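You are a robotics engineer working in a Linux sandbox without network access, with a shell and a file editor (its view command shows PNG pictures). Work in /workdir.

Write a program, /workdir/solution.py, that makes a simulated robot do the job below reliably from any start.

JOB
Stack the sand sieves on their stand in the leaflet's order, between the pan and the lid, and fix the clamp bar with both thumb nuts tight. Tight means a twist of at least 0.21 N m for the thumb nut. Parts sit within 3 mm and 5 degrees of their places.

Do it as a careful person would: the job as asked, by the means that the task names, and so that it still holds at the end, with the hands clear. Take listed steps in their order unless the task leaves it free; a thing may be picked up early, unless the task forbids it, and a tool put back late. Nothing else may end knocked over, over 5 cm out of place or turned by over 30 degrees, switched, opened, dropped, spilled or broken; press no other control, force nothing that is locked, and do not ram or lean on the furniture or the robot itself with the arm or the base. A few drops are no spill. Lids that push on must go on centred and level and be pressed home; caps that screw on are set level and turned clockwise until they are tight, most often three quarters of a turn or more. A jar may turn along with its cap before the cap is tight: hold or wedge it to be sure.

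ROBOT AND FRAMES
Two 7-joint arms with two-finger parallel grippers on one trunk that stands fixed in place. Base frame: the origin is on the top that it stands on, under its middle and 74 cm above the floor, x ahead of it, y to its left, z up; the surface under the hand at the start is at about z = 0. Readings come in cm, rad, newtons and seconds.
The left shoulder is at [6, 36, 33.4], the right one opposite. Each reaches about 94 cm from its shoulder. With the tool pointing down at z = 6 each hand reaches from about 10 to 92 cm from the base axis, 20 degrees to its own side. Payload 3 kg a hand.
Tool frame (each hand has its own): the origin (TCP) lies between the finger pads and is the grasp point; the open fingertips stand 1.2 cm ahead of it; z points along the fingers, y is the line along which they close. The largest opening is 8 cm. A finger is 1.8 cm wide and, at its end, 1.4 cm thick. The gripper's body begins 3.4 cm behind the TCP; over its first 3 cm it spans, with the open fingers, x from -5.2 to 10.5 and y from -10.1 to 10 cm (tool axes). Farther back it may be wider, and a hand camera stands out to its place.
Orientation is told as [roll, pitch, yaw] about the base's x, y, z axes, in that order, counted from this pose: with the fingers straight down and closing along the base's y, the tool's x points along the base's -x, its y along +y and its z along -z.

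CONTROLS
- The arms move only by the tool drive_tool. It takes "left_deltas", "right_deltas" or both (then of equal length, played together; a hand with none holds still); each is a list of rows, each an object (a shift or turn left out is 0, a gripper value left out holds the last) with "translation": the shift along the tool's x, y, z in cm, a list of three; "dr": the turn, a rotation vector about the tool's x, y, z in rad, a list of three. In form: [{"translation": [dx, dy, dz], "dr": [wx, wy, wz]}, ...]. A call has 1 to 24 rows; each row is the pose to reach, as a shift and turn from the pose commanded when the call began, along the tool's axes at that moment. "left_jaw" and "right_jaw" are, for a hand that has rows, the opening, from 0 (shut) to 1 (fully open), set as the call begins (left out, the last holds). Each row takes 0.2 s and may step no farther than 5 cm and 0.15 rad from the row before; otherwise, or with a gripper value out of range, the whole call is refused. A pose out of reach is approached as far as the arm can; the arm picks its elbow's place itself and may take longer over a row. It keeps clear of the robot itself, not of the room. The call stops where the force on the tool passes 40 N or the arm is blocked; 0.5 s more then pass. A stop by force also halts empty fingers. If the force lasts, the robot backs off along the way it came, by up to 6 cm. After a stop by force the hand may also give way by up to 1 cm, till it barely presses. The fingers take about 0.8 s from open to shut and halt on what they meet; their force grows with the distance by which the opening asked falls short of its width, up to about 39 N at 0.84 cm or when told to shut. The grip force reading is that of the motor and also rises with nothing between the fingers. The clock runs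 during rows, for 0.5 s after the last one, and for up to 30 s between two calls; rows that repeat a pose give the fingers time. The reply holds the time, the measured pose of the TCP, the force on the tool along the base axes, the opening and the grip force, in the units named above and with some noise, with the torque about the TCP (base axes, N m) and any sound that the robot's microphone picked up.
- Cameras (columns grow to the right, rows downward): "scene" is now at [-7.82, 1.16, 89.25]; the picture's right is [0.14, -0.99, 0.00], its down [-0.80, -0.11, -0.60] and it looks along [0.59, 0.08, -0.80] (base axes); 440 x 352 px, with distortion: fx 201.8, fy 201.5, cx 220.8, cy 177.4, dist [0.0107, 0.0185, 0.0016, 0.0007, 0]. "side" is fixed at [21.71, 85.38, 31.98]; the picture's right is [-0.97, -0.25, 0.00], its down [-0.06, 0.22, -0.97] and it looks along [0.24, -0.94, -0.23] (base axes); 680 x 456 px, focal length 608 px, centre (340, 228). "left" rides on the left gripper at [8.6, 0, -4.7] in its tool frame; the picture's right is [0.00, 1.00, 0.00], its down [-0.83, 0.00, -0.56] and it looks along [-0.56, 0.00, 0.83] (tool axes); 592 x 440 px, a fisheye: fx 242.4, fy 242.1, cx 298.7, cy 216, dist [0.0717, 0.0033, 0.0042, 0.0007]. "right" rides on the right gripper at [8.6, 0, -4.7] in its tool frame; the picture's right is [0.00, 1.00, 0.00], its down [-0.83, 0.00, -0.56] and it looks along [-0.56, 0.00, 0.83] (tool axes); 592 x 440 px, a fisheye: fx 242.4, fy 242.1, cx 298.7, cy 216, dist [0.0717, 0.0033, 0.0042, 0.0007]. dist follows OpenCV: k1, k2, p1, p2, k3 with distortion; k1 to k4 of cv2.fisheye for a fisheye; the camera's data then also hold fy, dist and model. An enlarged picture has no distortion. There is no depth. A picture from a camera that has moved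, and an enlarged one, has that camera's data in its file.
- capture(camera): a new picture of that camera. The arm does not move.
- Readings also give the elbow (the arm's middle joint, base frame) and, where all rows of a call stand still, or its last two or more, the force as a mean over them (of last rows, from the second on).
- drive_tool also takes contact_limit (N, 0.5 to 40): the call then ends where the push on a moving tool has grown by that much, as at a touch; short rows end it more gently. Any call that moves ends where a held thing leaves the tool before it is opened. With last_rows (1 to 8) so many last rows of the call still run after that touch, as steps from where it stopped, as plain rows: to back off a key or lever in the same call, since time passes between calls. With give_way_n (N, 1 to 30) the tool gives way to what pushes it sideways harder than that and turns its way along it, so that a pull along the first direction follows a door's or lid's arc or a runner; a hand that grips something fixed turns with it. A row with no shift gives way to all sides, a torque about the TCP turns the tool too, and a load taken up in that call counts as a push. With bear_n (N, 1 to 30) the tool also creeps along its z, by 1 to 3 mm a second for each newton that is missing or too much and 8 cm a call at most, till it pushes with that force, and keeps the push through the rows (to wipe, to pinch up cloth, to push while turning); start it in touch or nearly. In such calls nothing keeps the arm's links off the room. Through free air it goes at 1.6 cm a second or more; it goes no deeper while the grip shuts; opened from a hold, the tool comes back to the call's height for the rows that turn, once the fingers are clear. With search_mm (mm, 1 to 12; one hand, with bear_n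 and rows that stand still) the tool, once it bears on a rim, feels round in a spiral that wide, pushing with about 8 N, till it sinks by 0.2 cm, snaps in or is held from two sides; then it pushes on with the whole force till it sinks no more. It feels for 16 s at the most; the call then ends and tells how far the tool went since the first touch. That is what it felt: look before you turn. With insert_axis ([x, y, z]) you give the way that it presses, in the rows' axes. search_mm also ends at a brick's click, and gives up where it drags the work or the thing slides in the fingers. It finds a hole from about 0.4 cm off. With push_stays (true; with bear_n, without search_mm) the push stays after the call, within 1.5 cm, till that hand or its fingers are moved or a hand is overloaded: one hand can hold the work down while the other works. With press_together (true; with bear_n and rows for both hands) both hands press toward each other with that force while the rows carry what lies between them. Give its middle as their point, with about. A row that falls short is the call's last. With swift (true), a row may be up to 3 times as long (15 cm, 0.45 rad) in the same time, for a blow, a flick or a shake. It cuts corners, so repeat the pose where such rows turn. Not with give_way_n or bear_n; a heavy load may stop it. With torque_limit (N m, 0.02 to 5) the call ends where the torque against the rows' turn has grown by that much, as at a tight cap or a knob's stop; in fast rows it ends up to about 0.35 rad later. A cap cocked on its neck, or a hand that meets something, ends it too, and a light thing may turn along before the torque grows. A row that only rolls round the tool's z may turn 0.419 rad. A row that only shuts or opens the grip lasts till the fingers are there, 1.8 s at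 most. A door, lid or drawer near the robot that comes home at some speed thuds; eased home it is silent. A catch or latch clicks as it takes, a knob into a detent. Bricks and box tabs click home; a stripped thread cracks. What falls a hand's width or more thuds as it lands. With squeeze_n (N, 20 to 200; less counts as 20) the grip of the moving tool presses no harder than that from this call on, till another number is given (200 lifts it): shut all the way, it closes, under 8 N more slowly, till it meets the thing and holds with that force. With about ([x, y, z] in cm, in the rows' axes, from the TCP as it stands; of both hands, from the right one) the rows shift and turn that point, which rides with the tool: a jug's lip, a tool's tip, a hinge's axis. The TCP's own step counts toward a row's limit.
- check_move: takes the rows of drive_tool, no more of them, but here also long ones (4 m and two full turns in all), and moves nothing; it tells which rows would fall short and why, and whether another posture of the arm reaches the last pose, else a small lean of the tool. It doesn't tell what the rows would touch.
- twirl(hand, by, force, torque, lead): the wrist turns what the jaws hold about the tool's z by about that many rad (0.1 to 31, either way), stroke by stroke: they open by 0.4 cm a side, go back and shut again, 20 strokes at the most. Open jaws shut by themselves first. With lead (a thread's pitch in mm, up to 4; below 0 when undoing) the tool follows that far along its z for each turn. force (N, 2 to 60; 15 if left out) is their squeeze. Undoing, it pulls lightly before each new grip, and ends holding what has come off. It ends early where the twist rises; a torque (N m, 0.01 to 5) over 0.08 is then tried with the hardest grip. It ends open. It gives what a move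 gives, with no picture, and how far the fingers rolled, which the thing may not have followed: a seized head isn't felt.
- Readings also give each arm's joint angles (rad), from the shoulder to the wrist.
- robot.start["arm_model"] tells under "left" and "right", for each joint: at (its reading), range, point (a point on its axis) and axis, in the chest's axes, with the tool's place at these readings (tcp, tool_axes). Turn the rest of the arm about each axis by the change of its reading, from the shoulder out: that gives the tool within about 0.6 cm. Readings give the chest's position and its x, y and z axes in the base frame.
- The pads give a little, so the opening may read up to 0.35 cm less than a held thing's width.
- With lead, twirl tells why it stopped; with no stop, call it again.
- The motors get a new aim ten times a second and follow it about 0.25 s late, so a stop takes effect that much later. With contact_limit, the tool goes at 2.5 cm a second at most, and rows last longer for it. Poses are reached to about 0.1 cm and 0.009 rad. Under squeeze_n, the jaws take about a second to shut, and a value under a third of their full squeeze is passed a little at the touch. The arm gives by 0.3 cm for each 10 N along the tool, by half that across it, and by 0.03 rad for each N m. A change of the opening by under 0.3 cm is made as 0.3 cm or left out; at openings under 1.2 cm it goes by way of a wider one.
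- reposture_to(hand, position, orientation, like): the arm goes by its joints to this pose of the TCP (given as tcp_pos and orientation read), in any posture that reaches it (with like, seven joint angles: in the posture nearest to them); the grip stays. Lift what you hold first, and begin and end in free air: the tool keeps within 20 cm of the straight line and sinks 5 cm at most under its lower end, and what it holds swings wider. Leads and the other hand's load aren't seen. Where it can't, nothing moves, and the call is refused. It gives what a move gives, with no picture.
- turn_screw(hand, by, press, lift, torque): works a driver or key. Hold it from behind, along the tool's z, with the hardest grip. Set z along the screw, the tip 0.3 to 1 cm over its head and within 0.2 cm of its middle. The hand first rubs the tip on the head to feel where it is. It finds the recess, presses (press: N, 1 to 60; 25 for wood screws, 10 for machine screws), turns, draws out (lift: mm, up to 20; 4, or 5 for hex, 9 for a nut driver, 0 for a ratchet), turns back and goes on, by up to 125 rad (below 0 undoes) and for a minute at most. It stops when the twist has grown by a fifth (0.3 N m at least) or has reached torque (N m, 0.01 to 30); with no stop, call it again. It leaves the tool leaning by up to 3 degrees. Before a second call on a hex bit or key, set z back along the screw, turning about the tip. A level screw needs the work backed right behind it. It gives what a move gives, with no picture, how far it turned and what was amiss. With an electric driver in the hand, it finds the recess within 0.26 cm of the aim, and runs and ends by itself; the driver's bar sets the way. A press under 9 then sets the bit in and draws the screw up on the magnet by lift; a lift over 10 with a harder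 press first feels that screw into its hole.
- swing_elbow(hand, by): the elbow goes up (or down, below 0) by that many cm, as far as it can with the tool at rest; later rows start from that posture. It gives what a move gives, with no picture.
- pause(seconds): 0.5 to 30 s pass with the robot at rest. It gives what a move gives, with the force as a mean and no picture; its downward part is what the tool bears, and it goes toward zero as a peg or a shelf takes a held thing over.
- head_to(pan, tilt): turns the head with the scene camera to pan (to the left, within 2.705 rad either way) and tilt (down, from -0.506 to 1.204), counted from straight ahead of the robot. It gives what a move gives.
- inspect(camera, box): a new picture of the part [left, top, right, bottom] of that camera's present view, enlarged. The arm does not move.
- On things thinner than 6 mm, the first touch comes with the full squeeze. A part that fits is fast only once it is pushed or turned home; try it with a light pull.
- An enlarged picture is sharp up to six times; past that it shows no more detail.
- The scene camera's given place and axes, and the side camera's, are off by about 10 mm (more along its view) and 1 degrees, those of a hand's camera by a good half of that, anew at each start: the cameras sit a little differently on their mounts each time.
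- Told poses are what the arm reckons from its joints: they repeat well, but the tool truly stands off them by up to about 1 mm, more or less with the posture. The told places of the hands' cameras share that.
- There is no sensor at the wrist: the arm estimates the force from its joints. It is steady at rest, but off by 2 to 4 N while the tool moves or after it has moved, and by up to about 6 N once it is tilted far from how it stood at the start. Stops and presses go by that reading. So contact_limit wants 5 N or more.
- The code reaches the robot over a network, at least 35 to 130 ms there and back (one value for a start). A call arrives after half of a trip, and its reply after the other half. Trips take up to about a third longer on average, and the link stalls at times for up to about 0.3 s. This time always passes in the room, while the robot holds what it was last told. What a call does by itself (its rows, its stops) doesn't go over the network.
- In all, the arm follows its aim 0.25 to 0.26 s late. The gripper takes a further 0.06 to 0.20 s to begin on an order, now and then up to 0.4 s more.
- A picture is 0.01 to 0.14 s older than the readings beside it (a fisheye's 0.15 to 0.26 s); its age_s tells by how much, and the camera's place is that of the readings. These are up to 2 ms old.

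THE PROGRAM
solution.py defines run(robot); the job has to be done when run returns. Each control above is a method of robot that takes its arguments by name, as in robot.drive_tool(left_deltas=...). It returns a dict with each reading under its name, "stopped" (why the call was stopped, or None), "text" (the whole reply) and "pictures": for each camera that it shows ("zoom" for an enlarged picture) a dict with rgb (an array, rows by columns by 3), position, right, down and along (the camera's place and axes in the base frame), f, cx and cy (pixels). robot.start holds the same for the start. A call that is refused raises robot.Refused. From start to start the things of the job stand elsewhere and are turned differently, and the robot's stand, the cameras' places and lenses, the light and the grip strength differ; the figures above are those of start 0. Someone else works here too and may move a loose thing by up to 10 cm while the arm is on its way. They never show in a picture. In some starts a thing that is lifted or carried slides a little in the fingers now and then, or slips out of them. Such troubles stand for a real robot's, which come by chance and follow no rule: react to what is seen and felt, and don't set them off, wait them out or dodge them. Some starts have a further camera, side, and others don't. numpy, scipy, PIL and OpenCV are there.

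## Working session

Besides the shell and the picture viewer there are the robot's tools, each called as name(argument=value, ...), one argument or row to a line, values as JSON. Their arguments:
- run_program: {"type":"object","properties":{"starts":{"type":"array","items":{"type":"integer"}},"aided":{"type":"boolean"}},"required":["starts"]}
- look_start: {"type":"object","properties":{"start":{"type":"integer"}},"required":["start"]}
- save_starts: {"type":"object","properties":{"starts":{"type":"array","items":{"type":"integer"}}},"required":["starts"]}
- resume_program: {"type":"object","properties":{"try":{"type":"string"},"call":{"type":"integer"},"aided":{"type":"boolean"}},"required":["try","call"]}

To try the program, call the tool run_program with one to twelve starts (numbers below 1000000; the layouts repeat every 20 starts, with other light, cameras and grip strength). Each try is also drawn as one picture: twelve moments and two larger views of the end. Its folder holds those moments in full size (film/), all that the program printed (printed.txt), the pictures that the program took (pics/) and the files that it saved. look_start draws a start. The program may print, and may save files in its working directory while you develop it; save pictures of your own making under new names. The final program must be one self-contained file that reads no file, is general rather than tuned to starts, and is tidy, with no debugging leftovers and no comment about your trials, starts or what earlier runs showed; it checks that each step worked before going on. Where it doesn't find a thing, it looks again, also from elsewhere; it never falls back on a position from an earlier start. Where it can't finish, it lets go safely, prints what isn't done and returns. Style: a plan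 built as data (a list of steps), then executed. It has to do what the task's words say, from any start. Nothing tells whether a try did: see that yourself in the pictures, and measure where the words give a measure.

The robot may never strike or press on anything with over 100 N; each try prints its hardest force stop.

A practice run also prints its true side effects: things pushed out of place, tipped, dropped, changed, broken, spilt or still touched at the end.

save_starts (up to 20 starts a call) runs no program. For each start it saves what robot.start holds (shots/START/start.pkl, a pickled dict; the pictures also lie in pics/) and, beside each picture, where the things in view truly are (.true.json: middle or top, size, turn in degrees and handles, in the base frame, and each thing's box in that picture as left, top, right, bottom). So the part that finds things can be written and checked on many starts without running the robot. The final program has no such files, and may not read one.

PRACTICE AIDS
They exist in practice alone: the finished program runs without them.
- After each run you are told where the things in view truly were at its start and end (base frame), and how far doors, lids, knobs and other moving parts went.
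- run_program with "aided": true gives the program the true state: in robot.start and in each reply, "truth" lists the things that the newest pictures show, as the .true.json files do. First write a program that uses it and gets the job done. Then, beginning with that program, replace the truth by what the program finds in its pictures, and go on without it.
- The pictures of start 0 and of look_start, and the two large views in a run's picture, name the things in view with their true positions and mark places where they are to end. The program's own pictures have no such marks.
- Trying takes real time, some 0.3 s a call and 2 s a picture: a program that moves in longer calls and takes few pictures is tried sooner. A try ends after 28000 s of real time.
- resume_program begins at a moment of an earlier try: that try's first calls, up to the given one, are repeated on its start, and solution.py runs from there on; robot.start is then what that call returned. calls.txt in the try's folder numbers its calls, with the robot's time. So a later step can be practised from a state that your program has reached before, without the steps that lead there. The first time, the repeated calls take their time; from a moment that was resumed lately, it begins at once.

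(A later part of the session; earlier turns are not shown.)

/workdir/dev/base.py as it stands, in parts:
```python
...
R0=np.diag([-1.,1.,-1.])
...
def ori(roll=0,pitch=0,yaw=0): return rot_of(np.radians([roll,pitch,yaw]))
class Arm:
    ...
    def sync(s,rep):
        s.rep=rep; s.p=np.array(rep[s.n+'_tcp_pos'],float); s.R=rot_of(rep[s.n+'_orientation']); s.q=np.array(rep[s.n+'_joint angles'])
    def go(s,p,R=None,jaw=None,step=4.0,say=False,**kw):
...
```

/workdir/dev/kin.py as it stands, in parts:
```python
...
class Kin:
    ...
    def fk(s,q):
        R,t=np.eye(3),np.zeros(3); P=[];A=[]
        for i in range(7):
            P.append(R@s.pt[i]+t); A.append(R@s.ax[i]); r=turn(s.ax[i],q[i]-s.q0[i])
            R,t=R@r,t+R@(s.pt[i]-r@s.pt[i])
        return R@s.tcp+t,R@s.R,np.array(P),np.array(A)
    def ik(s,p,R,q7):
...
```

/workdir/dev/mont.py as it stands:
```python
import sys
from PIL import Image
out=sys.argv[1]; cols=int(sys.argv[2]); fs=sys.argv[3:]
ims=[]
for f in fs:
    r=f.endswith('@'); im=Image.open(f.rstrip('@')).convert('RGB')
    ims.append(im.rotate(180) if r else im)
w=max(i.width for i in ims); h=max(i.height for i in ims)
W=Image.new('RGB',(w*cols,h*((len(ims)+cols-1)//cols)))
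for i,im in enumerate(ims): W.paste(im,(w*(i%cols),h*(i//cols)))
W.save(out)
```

```bash
cd /workdir; d=$(ls -d runs/* | tail -1); cat $d/printed.txt | cut -c1-330; ls $d/pics; python3 dev/mont.py view/a.png 2 $(ls $d/pics/*.png | grep -v 000_)
```

```text
right 4.1 3.0 p [ 40. -36.  25.] err [ 0.02  0.04 -0.04] [-0.001 -0.005  0.002] dq [ 0.023 -0.002 -0.024  0.003 -0.018 -0.007  0.015] []
[-1.558 -0.1    1.391  2.927 -2.738 -0.252 -0.56 ]
REFUSED it found no way there; nothing moved [-1.558 -0.1    1.391  2.927 -2.738 -0.252 -0.56 ]
right 6.4 to [ 22.7 -35.8   5. ] err [10.27 -0.1  11.99] [ 0.002 -0.001 -0.627] q [ 0.799 -0.948 -1.098  3.035 -1.033  0.998 -1.829] elbow [-5.09, -57.88, 54.89] F [-1.1, 0.0, 1.3] ["right hand out of reach, approached as far as the arm can: row 4 (row 4: the arm would meet the robot's body; short by 2.6 cm and 0.105 rad)"]
right 7.3 to [ 22.7 -35.8   9. ] err [10.27 -0.12  8.01] [ 0.001  0.002 -0.627] q [ 0.799 -0.946 -1.096  3.033 -1.031  0.998 -1.829] elbow [-5.09, -57.88, 54.89] F [-1.5, 0.1, 1.3] ["right hand out of reach, approached as far as the arm can: row 1 (row 1: the arm would meet the robot's body; short by 2.6 cm and 0.122 rad)"]
right 8.1 to [ 25.  -23.8   9. ] err [  7.97 -12.11   8.01] [ 0.001  0.002 -0.627] q [ 0.799 -0.946 -1.096  3.033 -1.031  0.998 -1.829] elbow [-5.09, -57.88, 54.89] F [-1.3, 0.0, 1.3] ["right hand out of reach, approached as far as the arm can: row 1 (row 1: the arm would meet the robot's body; short by 3.3 cm and 0.122 rad)"]
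right 8.8 to [ 25.  -23.8   5. ] err [  7.97 -12.11  12.01] [ 0.001  0.002 -0.627] q [ 0.799 -0.946 -1.096  3.033 -1.031  0.998 -1.829] elbow [-5.09, -57.88, 54.89] F [-1.4, 0.2, 1.3] ["right hand out of reach, approached as far as the arm can: row 1 (row 1: the arm would meet the robot's body; short by 3.8 cm and 0.122 rad)"]
right 9.6 to [ 31. -30.   5.] err [ 1.98 -5.92 11.88] [ 0.     0.    -0.627] q [ 0.801 -0.942 -1.1    3.035 -1.035  0.993 -1.829] elbow [-5.0, -57.91, 54.99] F [-0.9, 0.1, 0.9] ["right hand out of reach, approached as far as the arm can: row 1 (row 1: the arm would meet the robot's body; short by 2.6 cm and 0.122 rad)"]
right 10.3 to [ 31. -30.   9.] err [ 1.98 -5.91  7.89] [ 0.001  0.002 -0.627] q [ 0.801 -0.942 -1.1    3.035 -1.035  0.993 -1.829] elbow [-5.0, -57.91, 54.99] F [-0.9, 0.2, 1.0] ["right hand out of reach, approached as far as the arm can: row 1 (row 1: the arm would meet the robot's body; short by 2.0 cm and 0.122 rad)"]
REFUSED it found no way there; nothing moved [ 0.801 -0.942 -1.1    3.035 -1.035  0.993 -1.729]
REFUSED it found no way there; nothing moved [ 0.801 -0.942 -1.1    3.035 -1.035  0.993 -1.819]
right 13.0 2.4 p [ 40. -36.  25.] err [ 0.03 -0.05 -0.05] [-0.002 -0.004  0.002] dq [ 0.02  -0.002 -0.021  0.003 -0.017 -0.007  0.011] []
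left 17.1 3.9 p [40.    36.002 25.   ] err [-0.02  -0.012  0.03 ] [ 0.002 -0.001 -0.002] dq [ 0.027 -0.004 -0.028  0.001 -0.022  0.001  0.015] []
[ 1.328  0.137 -1.306  2.848 -2.661 -0.289 -0.44 ]
left 21.6 3.5 p [25.204 32.103  9.   ] err [-0.034  0.047  0.02 ] [-0.003 -0.002  0.002] dq [ 0.016 -0.001 -0.027  0.004  0.013 -0.001 -0.023] []
left 23.2 to [25.2 32.1  5.5] err [-0.02 -0.01 -0.04] [ 0.003 -0.    -0.002] q [ 0.574  0.18  -0.672  2.899 -2.306 -0.148 -0.923] elbow [18.9, 33.8, 63.31] F [-0.5, 1.3, 0.5] []
left 24.2 to [25.2 32.1  9. ] err [ 0.06 -0.01  0.06] [-0.003 -0.002  0.   ] q [ 1.264  0.117 -1.223  2.838 -2.728 -0.284 -0.356] elbow [15.41, 32.2, 64.48] F [0.8, 3.0, -0.6] []
150 every row is in reach every row is in reach
120 every row is in reach left hand would fall short: row 1 (row 1: the arm would meet the robot's body; short by 0.0 cm and 0.07 rad; no clear posture reaches the last pose from here; it does with the tool turned by [0.122, 0.227, 0.0] rad about the base axes)
90 left hand would fall short: row 1 (row 1: the arm would meet the robot's body; short by 0.0 cm and 0.279 rad; no clear posture reaches the last pose from here; it does with the tool turned by [-0.192, 0.192, 0.0] rad about the base axes) left hand would fall short: row 1 (row 1: the arm would meet the robot's body; short by 0
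60 left hand would fall short: row 1 (row 1: the arm would meet the robot's body; short by 0.0 cm and 0.785 rad; no clear posture reaches the last pose from here; it does with the tool turned by [-0.227, 0.14, 0.0] rad about the base axes) left hand would fall short: row 1 (row 1: the arm would meet the robot's body; short by 0.
30 left hand would fall short: row 1 (row 1: the arm would meet the robot's body; short by 0.0 cm and 1.326 rad; another posture of the arm reaches the last pose) left hand would fall short: row 1 (row 1: the arm would meet the robot's body; short by 0.0 cm and 1.641 rad; no clear posture reaches the last pose from here; it does
0 left hand would fall short: row 1 (row 1: the arm would meet the robot's body; short by 0.0 cm and 1.833 rad; no clear posture reaches the last pose from here; it does with the tool turned by [-0.192, 0.192, 0.0] rad about the base axes) left hand would fall short: row 1 (row 1: the arm would meet the robot's body; short by 0.
left 29.4 3.1 p [40.    36.002 25.   ] err [-0.02   0.008  0.02 ] [-0.001 -0.004 -0.002] dq [ 0.029 -0.004 -0.031  0.003 -0.02  -0.002  0.013] []
000_left.json
000_left.png
000_right.json
000_right.png
000_scene.json
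000_scene.png
000_side.json
000_side.png
005_scene.json
005_scene.png
006_right.json
006_right.png
020_scene.json
020_scene.png
021_left.json
021_left.png
```

View /workdir/view/a.png

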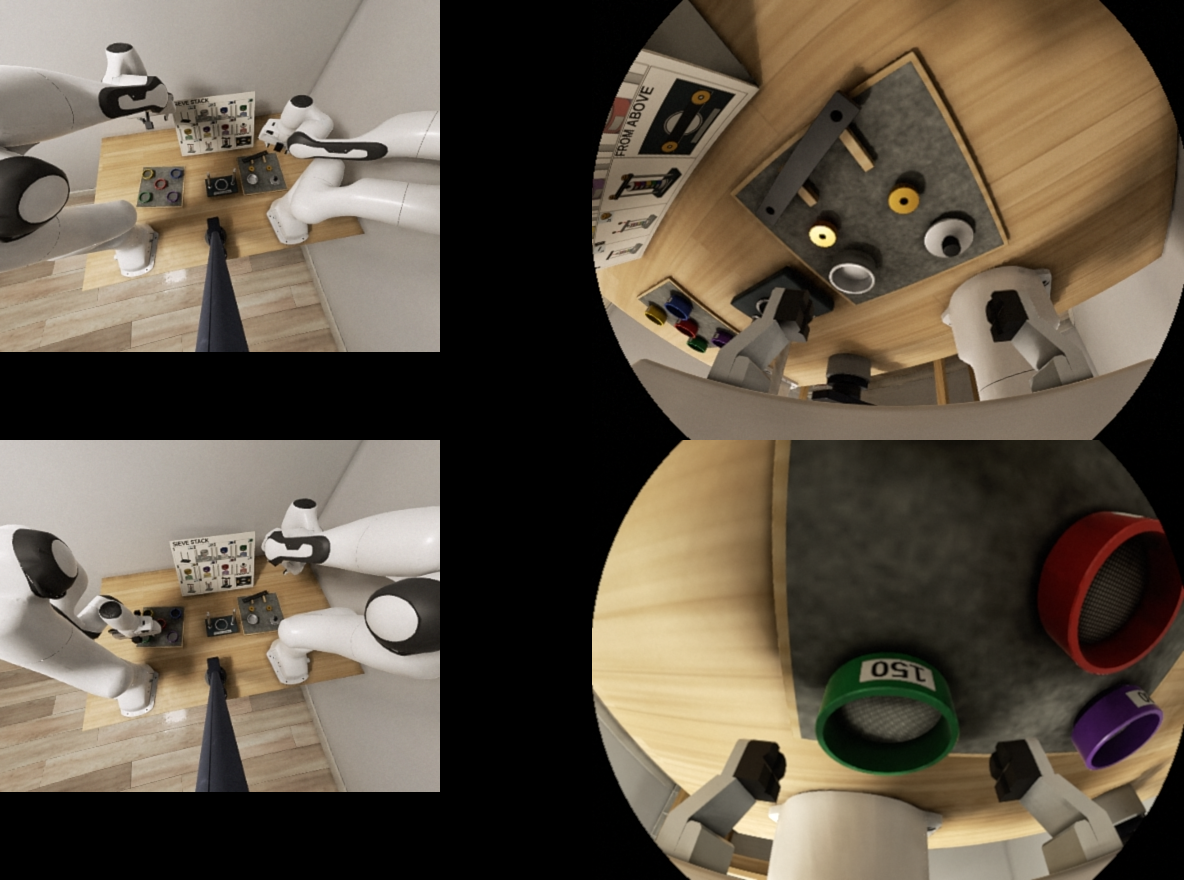

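```bash
cd /workdir; cat dev/base.py dev/kin.py > solution.py; cat >> solution.py <<'E'
import re
def ori_of(R): return list(Rot.from_matrix(R@R0.T).as_euler('xyz'))
def run(robot):
    L=Arm(robot,'left'); R=Arm(robot,'right')
    for A in (L,R): A.K=Kin(robot.start['arm_model'][A.n],np.array(robot.start['chest position']))
    def to(A,q):
        p,M,_,_=A.K.fk(q); t=time.time()
        try: rep=robot.reposture_to(hand=A.n,position=list(p),orientation=ori_of(M),like=list(q))
        except robot.Refused as e: print('REFUSED',e,q); return
        A.sync(rep)
    def best(A,p,M,flip):
        c=[q for q7 in np.arange(-3.5,2,0.03) for q in A.K.ik(np.array(p),M,q7)]
        if flip: c=[q for q in c if q[4]*flip>1.5]
        m=lambda q: min(np.min(np.minimum(q-A.K.lo,A.K.hi-q)),0.2)-0.02*(abs(q[0])+abs(q[2]))
        return max(c,key=m)
    def probe(A,poses):
        rows=[{'translation':list(A.R.T@(np.array(p)-A.p)),'dr':list(Rot.from_matrix(A.R.T@M).as_rotvec())} for p,M in poses]
        return robot.check_move(**{A.n+'_deltas':rows})['text']
    for flip in (-1,1):
        to(R,best(R,(40,-36,25),ori(0,0,160),0))
        to(R,best(R,(30,-36,8),ori(0,0,180),flip)); print('flip',flip,R.q)
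        for z in (3,6,9):
            for yaw in (0,-30,30,-60,60,-90,90):
                t=time.time()
                poses=[((30,-36,z),ori(0,0,180+yaw))]+[((6+r,-36,z),ori(0,0,180+yaw)) for r in np.arange(23,12.9,-0.5)]
                tx=probe(R,poses)
                m=re.search(r'\(row (\d+): ([^;]*);',tx)
                print(z,yaw,(23-0.5*(int(m.group(1))-2),m.group(2)) if m else tx,'%.1f'%(time.time()-t))
    to(R,best(R,(40,-36,25),ori(0,0,160),0))
E
```

```text
(no output)
```

run_program(
  starts=[13],
)

```text
start 13: the program ran to its end; ended at 27 s after 47 calls; force stops 0; side effects: none; picture: runs/007_start13/film.png
truly, at the start (base frame, cm): sieve stand middle [25.0, -7.3, 9.6], turned -91.0 degrees; sieve pan middle [25.0, -23.8, 2.1], turned -6.0 degrees; blue sieve middle [35.7, 15.7, 2.2], turned -99.0 degrees; green sieve middle [25.2, 32.1, 2.2], turned -99.0 degrees; yellow sieve middle [38.1, 30.6, 2.2], turned -99.0 degrees; purple sieve middle [22.9, 18.3, 2.2], turned -99.0 degrees; red sieve middle [31.0, 24.1, 2.2], turned -99.0 degrees; sieve lid middle [22.7, -35.8, 2.3], turned -93.0 degrees; clamp bar middle [38.6, -29.1, 2.3], turned 103.0 degrees; thumb nut middle [31.4, -25.1, 1.7], turned -39.0 degrees; thumb nut middle [30.1, -34.7, 1.7], turned -93.0 degrees; sieve leaflet middle [56.5, -9.6, 13.3], turned -91.0 degrees; clamp board middle [29.0, -30.1, 1.0], turned -93.0 degrees; sieve board middle [31.0, 24.1, 0.5], turned -99.0 degrees
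truly, at the end (base frame, cm): sieve stand middle [25.0, -7.3, 9.6], turned -91.0 degrees; sieve pan middle [25.0, -23.8, 2.1], turned -6.0 degrees; blue sieve middle [35.7, 15.7, 2.2], turned -99.0 degrees; green sieve middle [25.2, 32.1, 2.2], turned -99.0 degrees; yellow sieve middle [38.1, 30.6, 2.2], turned -99.0 degrees; purple sieve middle [22.9, 18.3, 2.2], turned -99.0 degrees; red sieve middle [31.0, 24.1, 2.2], turned -99.0 degrees; sieve lid middle [22.7, -35.8, 2.3], turned -93.0 degrees; clamp bar middle [38.6, -29.1, 2.3], turned 103.0 degrees; thumb nut middle [31.4, -25.1, 1.7], turned -39.0 degrees; thumb nut middle [30.1, -34.7, 1.7], turned -93.0 degrees; clamp board middle [29.0, -30.1, 1.0], turned -93.0 degrees; sieve leaflet middle [56.5, -9.6, 13.3], turned -91.0 degrees; sieve board middle [31.0, 24.1, 0.5], turned -99.0 degrees
flip -1 [ 0.609  0.218 -0.759  2.705 -2.644 -0.316 -0.613]
3 0 (15.0, "the arm would meet the robot's body") 1.0
3 -30 (15.0, "the arm would meet the robot's body") 0.4
3 30 (15.5, "the arm would meet the robot's body") 0.5
3 -60 (18.0, "the arm would meet the robot's body") 0.7
3 60 (19.0, "the arm would meet the robot's body") 0.7
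3 -90 (20.0, "the arm would meet the robot's body") 0.9
3 90 (19.5, "the arm would meet the robot's body") 0.9
6 0 (15.0, "the arm would meet the robot's body") 0.4
6 -30 (15.0, "the arm would meet the robot's body") 0.4
6 30 (15.0, "the arm would meet the robot's body") 0.5
6 -60 (18.5, "the arm would meet the robot's body") 0.7
6 60 (19.0, "the arm would meet the robot's body") 0.6
6 -90 (20.5, "the arm would meet the robot's body") 0.9
6 90 (19.5, "the arm would meet the robot's body") 0.9
9 0 (18.0, "the arm would meet the robot's body") 0.6
9 -30 (18.0, "the arm would meet the robot's body") 0.6
9 30 (18.0, "the arm would meet the robot's body") 0.6
9 -60 (18.5, "the arm would meet the robot's body") 0.7
9 60 (19.0, "the arm would meet the robot's body") 0.8
9 -90 (20.0, "the arm would meet the robot's body") 0.8
9 90 (19.5, "the arm would meet the robot's body") 1.0
flip 1 [-0.625  0.216  0.792  2.712  2.608 -0.316  0.665]
3 0 (15.0, "the arm would meet the robot's body") 1.1
3 -30 (15.0, "the arm would meet the robot's body") 0.6
3 30 (15.0, "the arm would meet the robot's body") 0.4
3 -60 (18.0, "the arm would meet the robot's body") 0.6
3 60 (19.0, "the arm would meet the robot's body") 0.7
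3 -90 (20.0, "the arm would meet the robot's body") 0.9
3 90 (19.5, "the arm would meet the robot's body") 1.0
6 0 (15.0, "the arm would meet the robot's body") 0.5
6 -30 (15.0, "the arm would meet the robot's body") 0.4
6 30 (15.0, "the arm would meet the robot's body") 0.5
6 -60 (18.0, "the arm would meet the robot's body") 0.8
6 60 (19.0, "the arm would meet the robot's body") 0.8
6 -90 (20.0, "the arm would meet the robot's body") 0.8
6 90 (19.5, "the arm would meet the robot's body") 0.9
9 0 (18.0, "the arm would meet the robot's body") 0.6
9 -30 (17.5, "the arm would meet the robot's body") 0.6
9 30 (18.0, "the arm would meet the robot's body") 0.7
9 -60 (18.0, "the arm would meet the robot's body") 0.8
9 60 (19.0, "the arm would meet the robot's body") 0.8
9 -90 (20.0, "the arm would meet the robot's body") 0.9
9 90 (19.5, "the arm would meet the robot's body") 0.8
```

```bash
cd /workdir; d=$(ls -d runs/* | tail -1); cat $d/printed.txt | cut -c1-200
```

```text
flip -1 [ 0.609  0.218 -0.759  2.705 -2.644 -0.316 -0.613]
3 0 (15.0, "the arm would meet the robot's body") 1.0
3 -30 (15.0, "the arm would meet the robot's body") 0.4
3 30 (15.5, "the arm would meet the robot's body") 0.5
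3 -60 (18.0, "the arm would meet the robot's body") 0.7
3 60 (19.0, "the arm would meet the robot's body") 0.7
3 -90 (20.0, "the arm would meet the robot's body") 0.9
3 90 (19.5, "the arm would meet the robot's body") 0.9
6 0 (15.0, "the arm would meet the robot's body") 0.4
6 -30 (15.0, "the arm would meet the robot's body") 0.4
6 30 (15.0, "the arm would meet the robot's body") 0.5
6 -60 (18.5, "the arm would meet the robot's body") 0.7
6 60 (19.0, "the arm would meet the robot's body") 0.6
6 -90 (20.5, "the arm would meet the robot's body") 0.9
6 90 (19.5, "the arm would meet the robot's body") 0.9
9 0 (18.0, "the arm would meet the robot's body") 0.6
9 -30 (18.0, "the arm would meet the robot's body") 0.6
9 30 (18.0, "the arm would meet the robot's body") 0.6
9 -60 (18.5, "the arm would meet the robot's body") 0.7
9 60 (19.0, "the arm would meet the robot's body") 0.8
9 -90 (20.0, "the arm would meet the robot's body") 0.8
9 90 (19.5, "the arm would meet the robot's body") 1.0
flip 1 [-0.625  0.216  0.792  2.712  2.608 -0.316  0.665]
3 0 (15.0, "the arm would meet the robot's body") 1.1
3 -30 (15.0, "the arm would meet the robot's body") 0.6
3 30 (15.0, "the arm would meet the robot's body") 0.4
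3 -60 (18.0, "the arm would meet the robot's body") 0.6
3 60 (19.0, "the arm would meet the robot's body") 0.7
3 -90 (20.0, "the arm would meet the robot's body") 0.9
3 90 (19.5, "the arm would meet the robot's body") 1.0
6 0 (15.0, "the arm would meet the robot's body") 0.5
6 -30 (15.0, "the arm would meet the robot's body") 0.4
6 30 (15.0, "the arm would meet the robot's body") 0.5
6 -60 (18.0, "the arm would meet the robot's body") 0.8
6 60 (19.0, "the arm would meet the robot's body") 0.8
6 -90 (20.0, "the arm would meet the robot's body") 0.8
6 90 (19.5, "the arm would meet the robot's body") 0.9
9 0 (18.0, "the arm would meet the robot's body") 0.6
9 -30 (17.5, "the arm would meet the robot's body") 0.6
9 30 (18.0, "the arm would meet the robot's body") 0.7
9 -60 (18.0, "the arm would meet the robot's body") 0.8
9 60 (19.0, "the arm would meet the robot's body") 0.8
9 -90 (20.0, "the arm would meet the robot's body") 0.9
9 90 (19.5, "the arm would meet the robot's body") 0.8
```

```bash
cd /workdir; cat dev/base.py dev/kin.py > solution.py; cat >> solution.py <<'E'
def ori_of(R): return list(Rot.from_matrix(R@R0.T).as_euler('xyz'))
def fish(pic,P):
    d=(np.array(P,float)-pic['position'])@np.array([pic['right'],pic['down'],pic['along']]).T
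    r=np.hypot(d[:,0],d[:,1]); th=np.arctan2(r,d[:,2]); k=pic['dist']
    td=th*(1+k[0]*th**2+k[1]*th**4+k[2]*th**6+k[3]*th**8)
    return d[:,:2]*(td/r)[:,None]*[pic['f'],pic['fy']]+[pic['cx'],pic['cy']]
def run(robot):
    L=Arm(robot,'left'); R=Arm(robot,'right')
    T={}
    for t in robot.start['truth']['things'] if isinstance(robot.start['truth'],dict) else robot.start['truth']: T[t['name']]=np.array(t['centre'])
    print(T)
    for A in (L,R): A.K=Kin(robot.start['arm_model'][A.n],np.array(robot.start['chest position']))
    def to(A,q):
        p,M,_,_=A.K.fk(q)
        rep=robot.reposture_to(hand=A.n,position=list(p),orientation=ori_of(M),like=list(q)); A.sync(rep)
    def best(A,p,M):
        c=[q for q7 in np.arange(-3.5,2,0.05) for q in A.K.ik(np.array(p),M,q7) if abs(q[4])<1.2 and abs(q[0])<1.5]
        m=lambda q: min(np.min(np.minimum(q-A.K.lo,A.K.hi-q)),0.15)+A.K.fk(q)[2][3,2]/50-0.03*abs(q[2])-0.1*abs(q[4])
        return max(c,key=m)
    def look(A,tag,zooms):
        robot.pause(seconds=0.5)
        pic=robot.capture(camera=A.n)['pictures'][A.n]; print('VIEW',A.n,tag,A.p,A.q)
        for c,s in zooms:
            uv=fish(pic,[c+s*np.array(k) for k in ((1,0,0),(-1,0,0),(0,1,0),(0,-1,0),(0,0,.4),(0,0,-.4))])
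            b=[max(0,uv[:,0].min()),max(0,uv[:,1].min()),min(592,uv[:,0].max()),min(440,uv[:,1].max())]
            try: robot.inspect(camera=A.n,box=[int(x) for x in b])
            except robot.Refused as e: print('refused',e)
    for A in (L,R): A.go(A.p+[-6,0,33-A.p[2]])
    to(L,best(L,(42,42,30),ori())); to(R,best(R,(42,-42,30),ori()))
    S=T['sieve stand'].copy(); S[2]=2
    for A,sg,c in ((L,-1,T['red sieve']),(R,1,(T['clamp bar']+T['sieve pan']+T['sieve lid'])/3)):
        for yaw,z in ((0,24),(-50*sg*-1*-1,23),(60*sg,23),(120*sg,23),(175*sg,23)):
            M=ori(0,0,yaw); p=np.array([max(c[0],37),c[1],z])
            to(A,best(A,p,M)); look(A,'board',[(c,13)])
        for yaw,z in ((175*sg,26),(110*sg,23),(45*sg,23),(-15*sg,23)):
            M=ori(0,0,yaw); p=np.array([max(S[0],29),S[1],z])
            to(A,best(A,p,M)); look(A,'stand',[(S,8)])
        to(A,best(A,(42,-42*sg,30),ori()))
E
```

```text
(no output)
```

run_program(
  starts=[0,9,17],
  aided=true,
)

```text
start 0: the program ran to its end; ended at 77 s after 78 calls; force stops 0; side effects: none; picture: runs/008_start0/film.png
truly, at the start (base frame, cm): sieve stand middle [34.8, 1.3, 9.6], turned -100.0 degrees; sieve pan middle [27.3, -26.3, 2.1], turned -69.0 degrees; blue sieve middle [45.4, 20.8, 2.2], turned -17.0 degrees; green sieve middle [31.1, 34.3, 2.2], turned -92.0 degrees; yellow sieve middle [43.5, 35.7, 2.2], turned -150.0 degrees; purple sieve middle [30.5, 20.3, 2.2], turned -92.0 degrees; red sieve middle [37.8, 27.0, 2.2], turned -92.0 degrees; sieve lid middle [31.6, -37.5, 2.3], turned -69.0 degrees; clamp bar middle [42.6, -26.9, 2.3], turned -69.0 degrees; thumb nut middle [34.7, -25.1, 1.7], turned -69.0 degrees; thumb nut middle [39.0, -33.6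, 1.7], turned -152.0 degrees; sieve leaflet middle [62.6, -6.5, 13.3], turned -90.0 degrees; clamp board middle [35.1, -29.8, 1.0], turned -69.0 degrees; sieve board middle [37.8, 27.0, 0.5], turned -92.0 degrees
truly, at the end (base frame, cm): sieve stand middle [34.8, 1.3, 9.6], turned -100.0 degrees; sieve pan middle [27.3, -26.3, 2.1], turned -69.0 degrees; blue sieve middle [45.4, 20.8, 2.2], turned -17.0 degrees; green sieve middle [31.1, 34.3, 2.2], turned -92.0 degrees; yellow sieve middle [43.5, 35.7, 2.2], turned -150.0 degrees; purple sieve middle [30.5, 20.3, 2.2], turned -92.0 degrees; red sieve middle [37.8, 27.0, 2.2], turned -92.0 degrees; sieve lid middle [31.6, -37.5, 2.3], turned -69.0 degrees; clamp bar middle [42.6, -26.9, 2.3], turned -69.0 degrees; thumb nut middle [34.7, -25.1, 1.7], turned -69.0 degrees; thumb nut middle [39.0, -33.6, 1.7], turned -152.0 degrees; clamp board middle [35.1, -29.8, 1.0], turned -69.0 degrees; sieve board middle [37.8, 27.0, 0.5], turned -92.0 degrees
{'sieve stand': array([34.8,  1.3,  9.6]), 'sieve pan': array([ 27.3, -26.3,   2.1]), 'blue sieve': array([45.4, 20.8,  2.2]), 'green sieve': array([31.1, 34.3,  2.2]), 'yellow sieve': array([43.5, 35.7,  2.2]), 'purple sieve': array([30.5, 20.3,  2.2]), 'red sieve': array([37.8, 27. ,  2.2]), 'sieve lid': array([ 31.6, -37.5,   2.3]), 'clamp bar': array([ 42.6, -26.9,   2.3]), 'thumb nut': array([ 39. , -33.6,   1.7]), 'sieve leaflet': array([62.6, -6.5, 13.3]), 'clamp board': array([ 35.1, -29.8,   1. ]), 'sieve board': array([37.8, 27. ,  0.5])}
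VIEW left board [37.77 27.03 24.  ] [ 0.314 -0.555 -0.042  2.869 -0.031  0.827  0.297]
VIEW left board [37.77 26.99 22.99] [ 0.278 -0.531  0.     2.88  -0.003  0.794  1.154]
VIEW left board [37.75 26.97 22.95] [ 0.316 -0.529 -0.044  2.88  -0.031  0.794 -0.747]
VIEW left board [37.76 26.97 23.02] [ 0.34  -0.532 -0.07   2.88  -0.054  0.794 -1.778]
VIEW left board [37.77 26.98 22.96] [ 0.251 -0.531  0.028  2.882  0.017  0.791 -2.789]
VIEW left stand [34.8  1.3 26. ] [ 0.742 -0.194  0.136  2.487  0.031  0.846 -2.197]
VIEW left stand [34.85  1.36 23.01] [ 0.759 -0.138  0.117  2.517  0.026  0.766 -1.065]
VIEW left stand [34.84  1.36 23.02] [ 0.824 -0.14   0.052  2.522  0.012  0.756  0.08 ]
VIEW left stand [34.82  1.36 23.  ] [ 0.906 -0.14  -0.03   2.522 -0.003  0.757  1.143]
VIEW right board [ 37.   -30.25  23.98] [ 0.201 -0.614 -0.019  2.909 -0.016  0.848  0.195]
VIEW right board [ 37.03 -30.24  22.99] [ 0.154 -0.588  0.035  2.922  0.024  0.81   1.044]
VIEW right board [ 37.   -30.23  22.98] [ 0.213 -0.588 -0.033  2.923 -0.021  0.81  -0.848]
VIEW right board [ 36.98 -30.23  22.97] [ 0.218 -0.59  -0.04   2.923 -0.028  0.81  -1.894]
VIEW right board [ 36.98 -30.22  23.  ] [ 0.223 -0.59  -0.045  2.923 -0.031  0.81  -2.852]
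VIEW right stand [34.75  1.35 26.04] [ 0.824 -0.134  0.091  2.423  0.01   0.852 -2.147]
VIEW right stand [34.85  1.31 23.02] [ 0.874 -0.08   0.038  2.454  0.002  0.768 -1.009]
VIEW right stand [34.82  1.34 23.01] [ 0.972 -0.08  -0.058  2.452 -0.014  0.768  0.141]
VIEW right stand [34.84  1.3  23.  ] [ 1.068 -0.08  -0.155  2.452 -0.017  0.77   1.192]

start 9: the program ran to its end; ended at 75 s after 78 calls; force stops 0; side effects: none; picture: runs/008_start9/film.png
truly, at the start (base frame, cm): sieve stand middle [37.8, -9.7, 9.6], turned -87.0 degrees; sieve pan middle [26.5, -35.7, 2.1], turned -64.0 degrees; blue sieve middle [41.6, 11.1, 2.2], turned -91.0 degrees; green sieve middle [30.5, 26.7, 2.2], turned 88.0 degrees; yellow sieve middle [42.0, 28.0, 2.2], turned 107.0 degrees; purple sieve middle [28.7, 11.9, 2.2], turned -91.0 degrees; red sieve middle [35.8, 18.7, 2.2], turned -91.0 degrees; sieve lid middle [31.8, -46.5, 2.3], turned -64.0 degrees; clamp bar middle [43.8, -35.3, 2.1], turned 89.0 degrees; thumb nut middle [33.7, -33.8, 1.7], turned -64.0 degrees; thumb nut middle [36.8, -40.6, 1.7], turned 158.0 degrees; sieve leaflet middle [62.1, -17.2, 13.3], turned -91.0 degrees; clamp board middle [34.5, -38.5, 1.0], turned -64.0 degrees; sieve board middle [35.8, 18.7, 0.5], turned -91.0 degrees
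truly, at the end (base frame, cm): sieve stand middle [37.8, -9.7, 9.6], turned -87.0 degrees; sieve pan middle [26.5, -35.7, 2.1], turned -64.0 degrees; blue sieve middle [41.6, 11.1, 2.2], turned -91.0 degrees; green sieve middle [30.5, 26.7, 2.2], turned 88.0 degrees; yellow sieve middle [42.0, 28.0, 2.2], turned 107.0 degrees; purple sieve middle [28.7, 11.9, 2.2], turned -91.0 degrees; red sieve middle [35.8, 18.7, 2.2], turned -91.0 degrees; sieve lid middle [31.8, -46.5, 2.3], turned -64.0 degrees; clamp bar middle [43.8, -35.3, 2.1], turned 89.0 degrees; thumb nut middle [33.7, -33.8, 1.7], turned -64.0 degrees; thumb nut middle [36.8, -40.6, 1.7], turned 158.0 degrees; clamp board middle [34.5, -38.5, 1.0], turned -64.0 degrees; sieve board middle [35.8, 18.7, 0.5], turned -91.0 degrees; sieve leaflet middle [62.1, -17.2, 13.3], turned -91.0 degrees
{'sieve stand': array([37.8, -9.7,  9.6]), 'sieve pan': array([ 26.5, -35.7,   2.1]), 'blue sieve': array([41.6, 11.1,  2.2]), 'green sieve': array([30.5, 26.7,  2.2]), 'yellow sieve': array([42. , 28. ,  2.2]), 'purple sieve': array([28.7, 11.9,  2.2]), 'red sieve': array([35.8, 18.7,  2.2]), 'sieve lid': array([ 31.8, -46.5,   2.3]), 'clamp bar': array([ 43.8, -35.3,   2.1]), 'thumb nut': array([ 36.8, -40.6,   1.7]), 'sieve leaflet': array([ 62.1, -17.2,  13.3]), 'clamp board': array([ 34.5, -38.5,   1. ]), 'sieve board': array([35.8, 18.7,  0.5])}
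VIEW left board [36.97 18.64 23.96] [ 0.48  -0.461  0.035  2.798  0.016  0.805  0.499]
VIEW left board [37.01 18.71 23.01] [ 0.525 -0.44  -0.017  2.81  -0.01   0.77   1.393]
VIEW left board [36.97 18.68 23.  ] [ 0.487 -0.438  0.026  2.808  0.016  0.773 -0.548]
VIEW left board [36.96 18.69 22.98] [ 0.489 -0.438  0.023  2.81   0.012  0.773 -1.595]
VIEW left board [37.   18.67 23.01] [ 0.541 -0.44  -0.035  2.81  -0.023  0.77  -2.531]
VIEW left stand [37.78 -9.69 25.97] [ 0.958  0.11   0.005  2.126 -0.002  0.911 -2.087]
VIEW left stand [37.78 -9.64 23.01] [ 0.892  0.15   0.073  2.157 -0.016  0.836 -0.942]
VIEW left stand [37.8  -9.76 23.01] [ 0.848  0.154  0.119  2.154 -0.028  0.836  0.197]
VIEW left stand [37.83 -9.7  23.04] [ 1.065  0.152 -0.105  2.154  0.021  0.84   1.21 ]
VIEW right board [ 36.95 -39.17  23.99] [-0.098 -0.632 -0.005  2.92  -0.003  0.853 -0.101]
VIEW right board [ 37.03 -39.15  23.02] [-0.141 -0.607  0.047  2.932  0.035  0.815  0.747]
VIEW right board [ 37.01 -39.11  23.  ] [-0.08  -0.606 -0.026  2.932 -0.014  0.817 -1.138]
VIEW right board [ 36.98 -39.1   23.  ] [-0.08  -0.606 -0.024  2.932 -0.016  0.819 -2.185]
VIEW right board [ 36.98 -39.11  22.98] [-0.044 -0.607 -0.066  2.934 -0.051  0.815 -3.117]
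VIEW right stand [37.78 -9.71 25.98] [ 0.724 -0.309 -0.033  2.606 -0.012  0.846 -2.349]
VIEW right stand [37.8  -9.74 23.01] [ 0.574 -0.25   0.119  2.635  0.044  0.759 -1.264]
VIEW right stand [37.82 -9.77 23.02] [ 0.625 -0.251  0.066  2.639  0.023  0.754 -0.11 ]
VIEW right stand [37.84 -9.78 23.01] [ 0.642 -0.253  0.049  2.641  0.016  0.749  0.939]

start 17: the program ran to its end; ended at 76 s after 78 calls; force stops 0; side effects: none; picture: runs/008_start17/film.png
truly, at the start (base frame, cm): sieve stand middle [29.5, -6.9, 9.6], turned -102.0 degrees; sieve pan middle [28.1, -25.5, 2.1], turned -98.0 degrees; blue sieve middle [40.2, 12.1, 2.2], turned -14.0 degrees; green sieve middle [31.6, 27.9, 2.2], turned -35.0 degrees; yellow sieve middle [40.7, 28.2, 2.2], turned -64.0 degrees; purple sieve middle [26.4, 13.8, 2.2], turned -100.0 degrees; red sieve middle [34.5, 19.5, 2.2], turned -100.0 degrees; sieve lid middle [26.4, -37.4, 2.3], turned -98.0 degrees; clamp bar middle [41.1, -33.5, 2.3], turned -98.0 degrees; thumb nut middle [33.8, -29.9, 1.7], turned 177.0 degrees; thumb nut middle [34.7, -35.1, 1.7], turned -119.0 degrees; sieve leaflet middle [61.5, -3.9, 13.3], turned -94.0 degrees; clamp board middle [33.2, -32.3, 1.0], turned -98.0 degrees
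truly, at the end (base frame, cm): sieve stand middle [29.5, -6.9, 9.6], turned -102.0 degrees; sieve pan middle [28.1, -25.5, 2.1], turned -98.0 degrees; blue sieve middle [40.2, 12.1, 2.2], turned -14.0 degrees; green sieve middle [31.6, 27.9, 2.2], turned -35.0 degrees; yellow sieve middle [40.7, 28.2, 2.2], turned -64.0 degrees; purple sieve middle [26.4, 13.8, 2.2], turned -100.0 degrees; red sieve middle [34.5, 19.5, 2.2], turned -100.0 degrees; sieve lid middle [26.4, -37.4, 2.3], turned -98.0 degrees; clamp bar middle [41.1, -33.5, 2.3], turned -98.0 degrees; thumb nut middle [33.8, -29.9, 1.7], turned 177.0 degrees; thumb nut middle [34.7, -35.1, 1.7], turned -119.0 degrees; clamp board middle [33.2, -32.3, 1.0], turned -98.0 degrees; sieve board middle [34.5, 19.5, 0.5], turned -100.0 degrees
{'sieve stand': array([29.5, -6.9,  9.6]), 'sieve pan': array([ 28.1, -25.5,   2.1]), 'blue sieve': array([40.2, 12.1,  2.2]), 'green sieve': array([31.6, 27.9,  2.2]), 'yellow sieve': array([40.7, 28.2,  2.2]), 'purple sieve': array([26.4, 13.8,  2.2]), 'red sieve': array([34.5, 19.5,  2.2]), 'sieve lid': array([ 26.4, -37.4,   2.3]), 'clamp bar': array([ 41.1, -33.5,   2.3]), 'thumb nut': array([ 34.7, -35.1,   1.7]), 'sieve leaflet': array([61.5, -3.9, 13.3]), 'clamp board': array([ 33.2, -32.3,   1. ])}
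VIEW left board [37.03 19.48 24.06] [ 0.508 -0.475 -0.019  2.805 -0.014  0.813  0.501]
VIEW left board [37.   19.51 22.97] [ 0.463 -0.45   0.03   2.82   0.017  0.775  1.351]
VIEW left board [36.98 19.51 22.95] [ 0.508 -0.45  -0.021  2.82  -0.009  0.775 -0.552]
VIEW left board [36.96 19.51 22.97] [ 0.506 -0.452 -0.019  2.822 -0.01   0.773 -1.595]
VIEW left board [36.98 19.48 23.02] [ 0.548 -0.454 -0.063  2.822 -0.04   0.773 -2.534]
VIEW left stand [29.51 -6.83 25.98] [ 0.864 -0.086  0.204  2.367  0.019  0.855 -1.997]
VIEW left stand [29.53 -6.91 23.02] [ 0.815 -0.033  0.255  2.395  0.012  0.775 -0.859]
VIEW left stand [29.53 -6.88 23.06] [ 0.367 -0.042  0.703  2.393  0.037  0.782  0.257]
VIEW left stand [29.48 -6.89 23.05] [ 0.344 -0.042  0.726  2.393  0.035  0.782  1.311]
VIEW right board [ 37.   -32.12  24.02] [ 0.084 -0.63   0.051  2.92   0.031  0.848  0.106]
VIEW right board [ 37.03 -32.08  22.98] [ 0.131 -0.602 -0.007  2.932 -0.005  0.81   1.004]
VIEW right board [ 37.01 -32.09  22.97] [ 0.168 -0.602 -0.049  2.93  -0.04   0.813 -0.895]
VIEW right board [ 37.01 -32.08  22.95] [ 0.168 -0.602 -0.049  2.932 -0.04   0.81  -1.943]
VIEW right board [ 37.03 -32.1   22.96] [ 0.124 -0.602  0.     2.932  0.     0.808 -2.929]
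VIEW right stand [29.44 -6.94 25.96] [ 0.918 -0.436 -0.028  2.721 -0.014  0.859 -2.15 ]
VIEW right stand [29.49 -6.94 22.95] [ 0.824 -0.374  0.072  2.754  0.04   0.763 -1.052]
VIEW right stand [29.49 -6.94 22.94] [ 0.852 -0.374  0.042  2.756  0.021  0.757  0.091]
VIEW right stand [29.5  -6.95 22.97] [ 0.827 -0.374  0.07   2.754  0.03   0.763  1.127]
```

```bash
cd /workdir; for s in 0 9 17; do ls runs/008_start$s/pics/*zoom.png | wc -l; done; z(){ ls runs/008_start$1/pics/*zoom.png | sed -n "$2p"; }; python3 dev/mont.py view/a.png 3 $(z 0 1) $(z 9 3) $(z 17 5) $(z 0 10) $(z 9 12) $(z 17 14) $(z 0 6) $(z 9 7) $(z 17 18); python3 - <<'E'
import json,glob
for s in range(20):
    for t in json.load(open(f'shots/{s}/pics/000_scene.true.json'))['things']:
        if t['tilt'] or (t['name']=='clamp bar' and t['centre'][2]!=2.3): print(s,t)
E
```

```text
18
18
18
9 {'name': 'clamp bar', 'centre': [43.8, -35.3, 2.1], 'size': [15.2, 2.4, 1.3], 'yaw': 89.0, 'tilt': 7, 'foot_top_z': [0.6, 3.5], 'box': [246, 162, 272, 170]}
```

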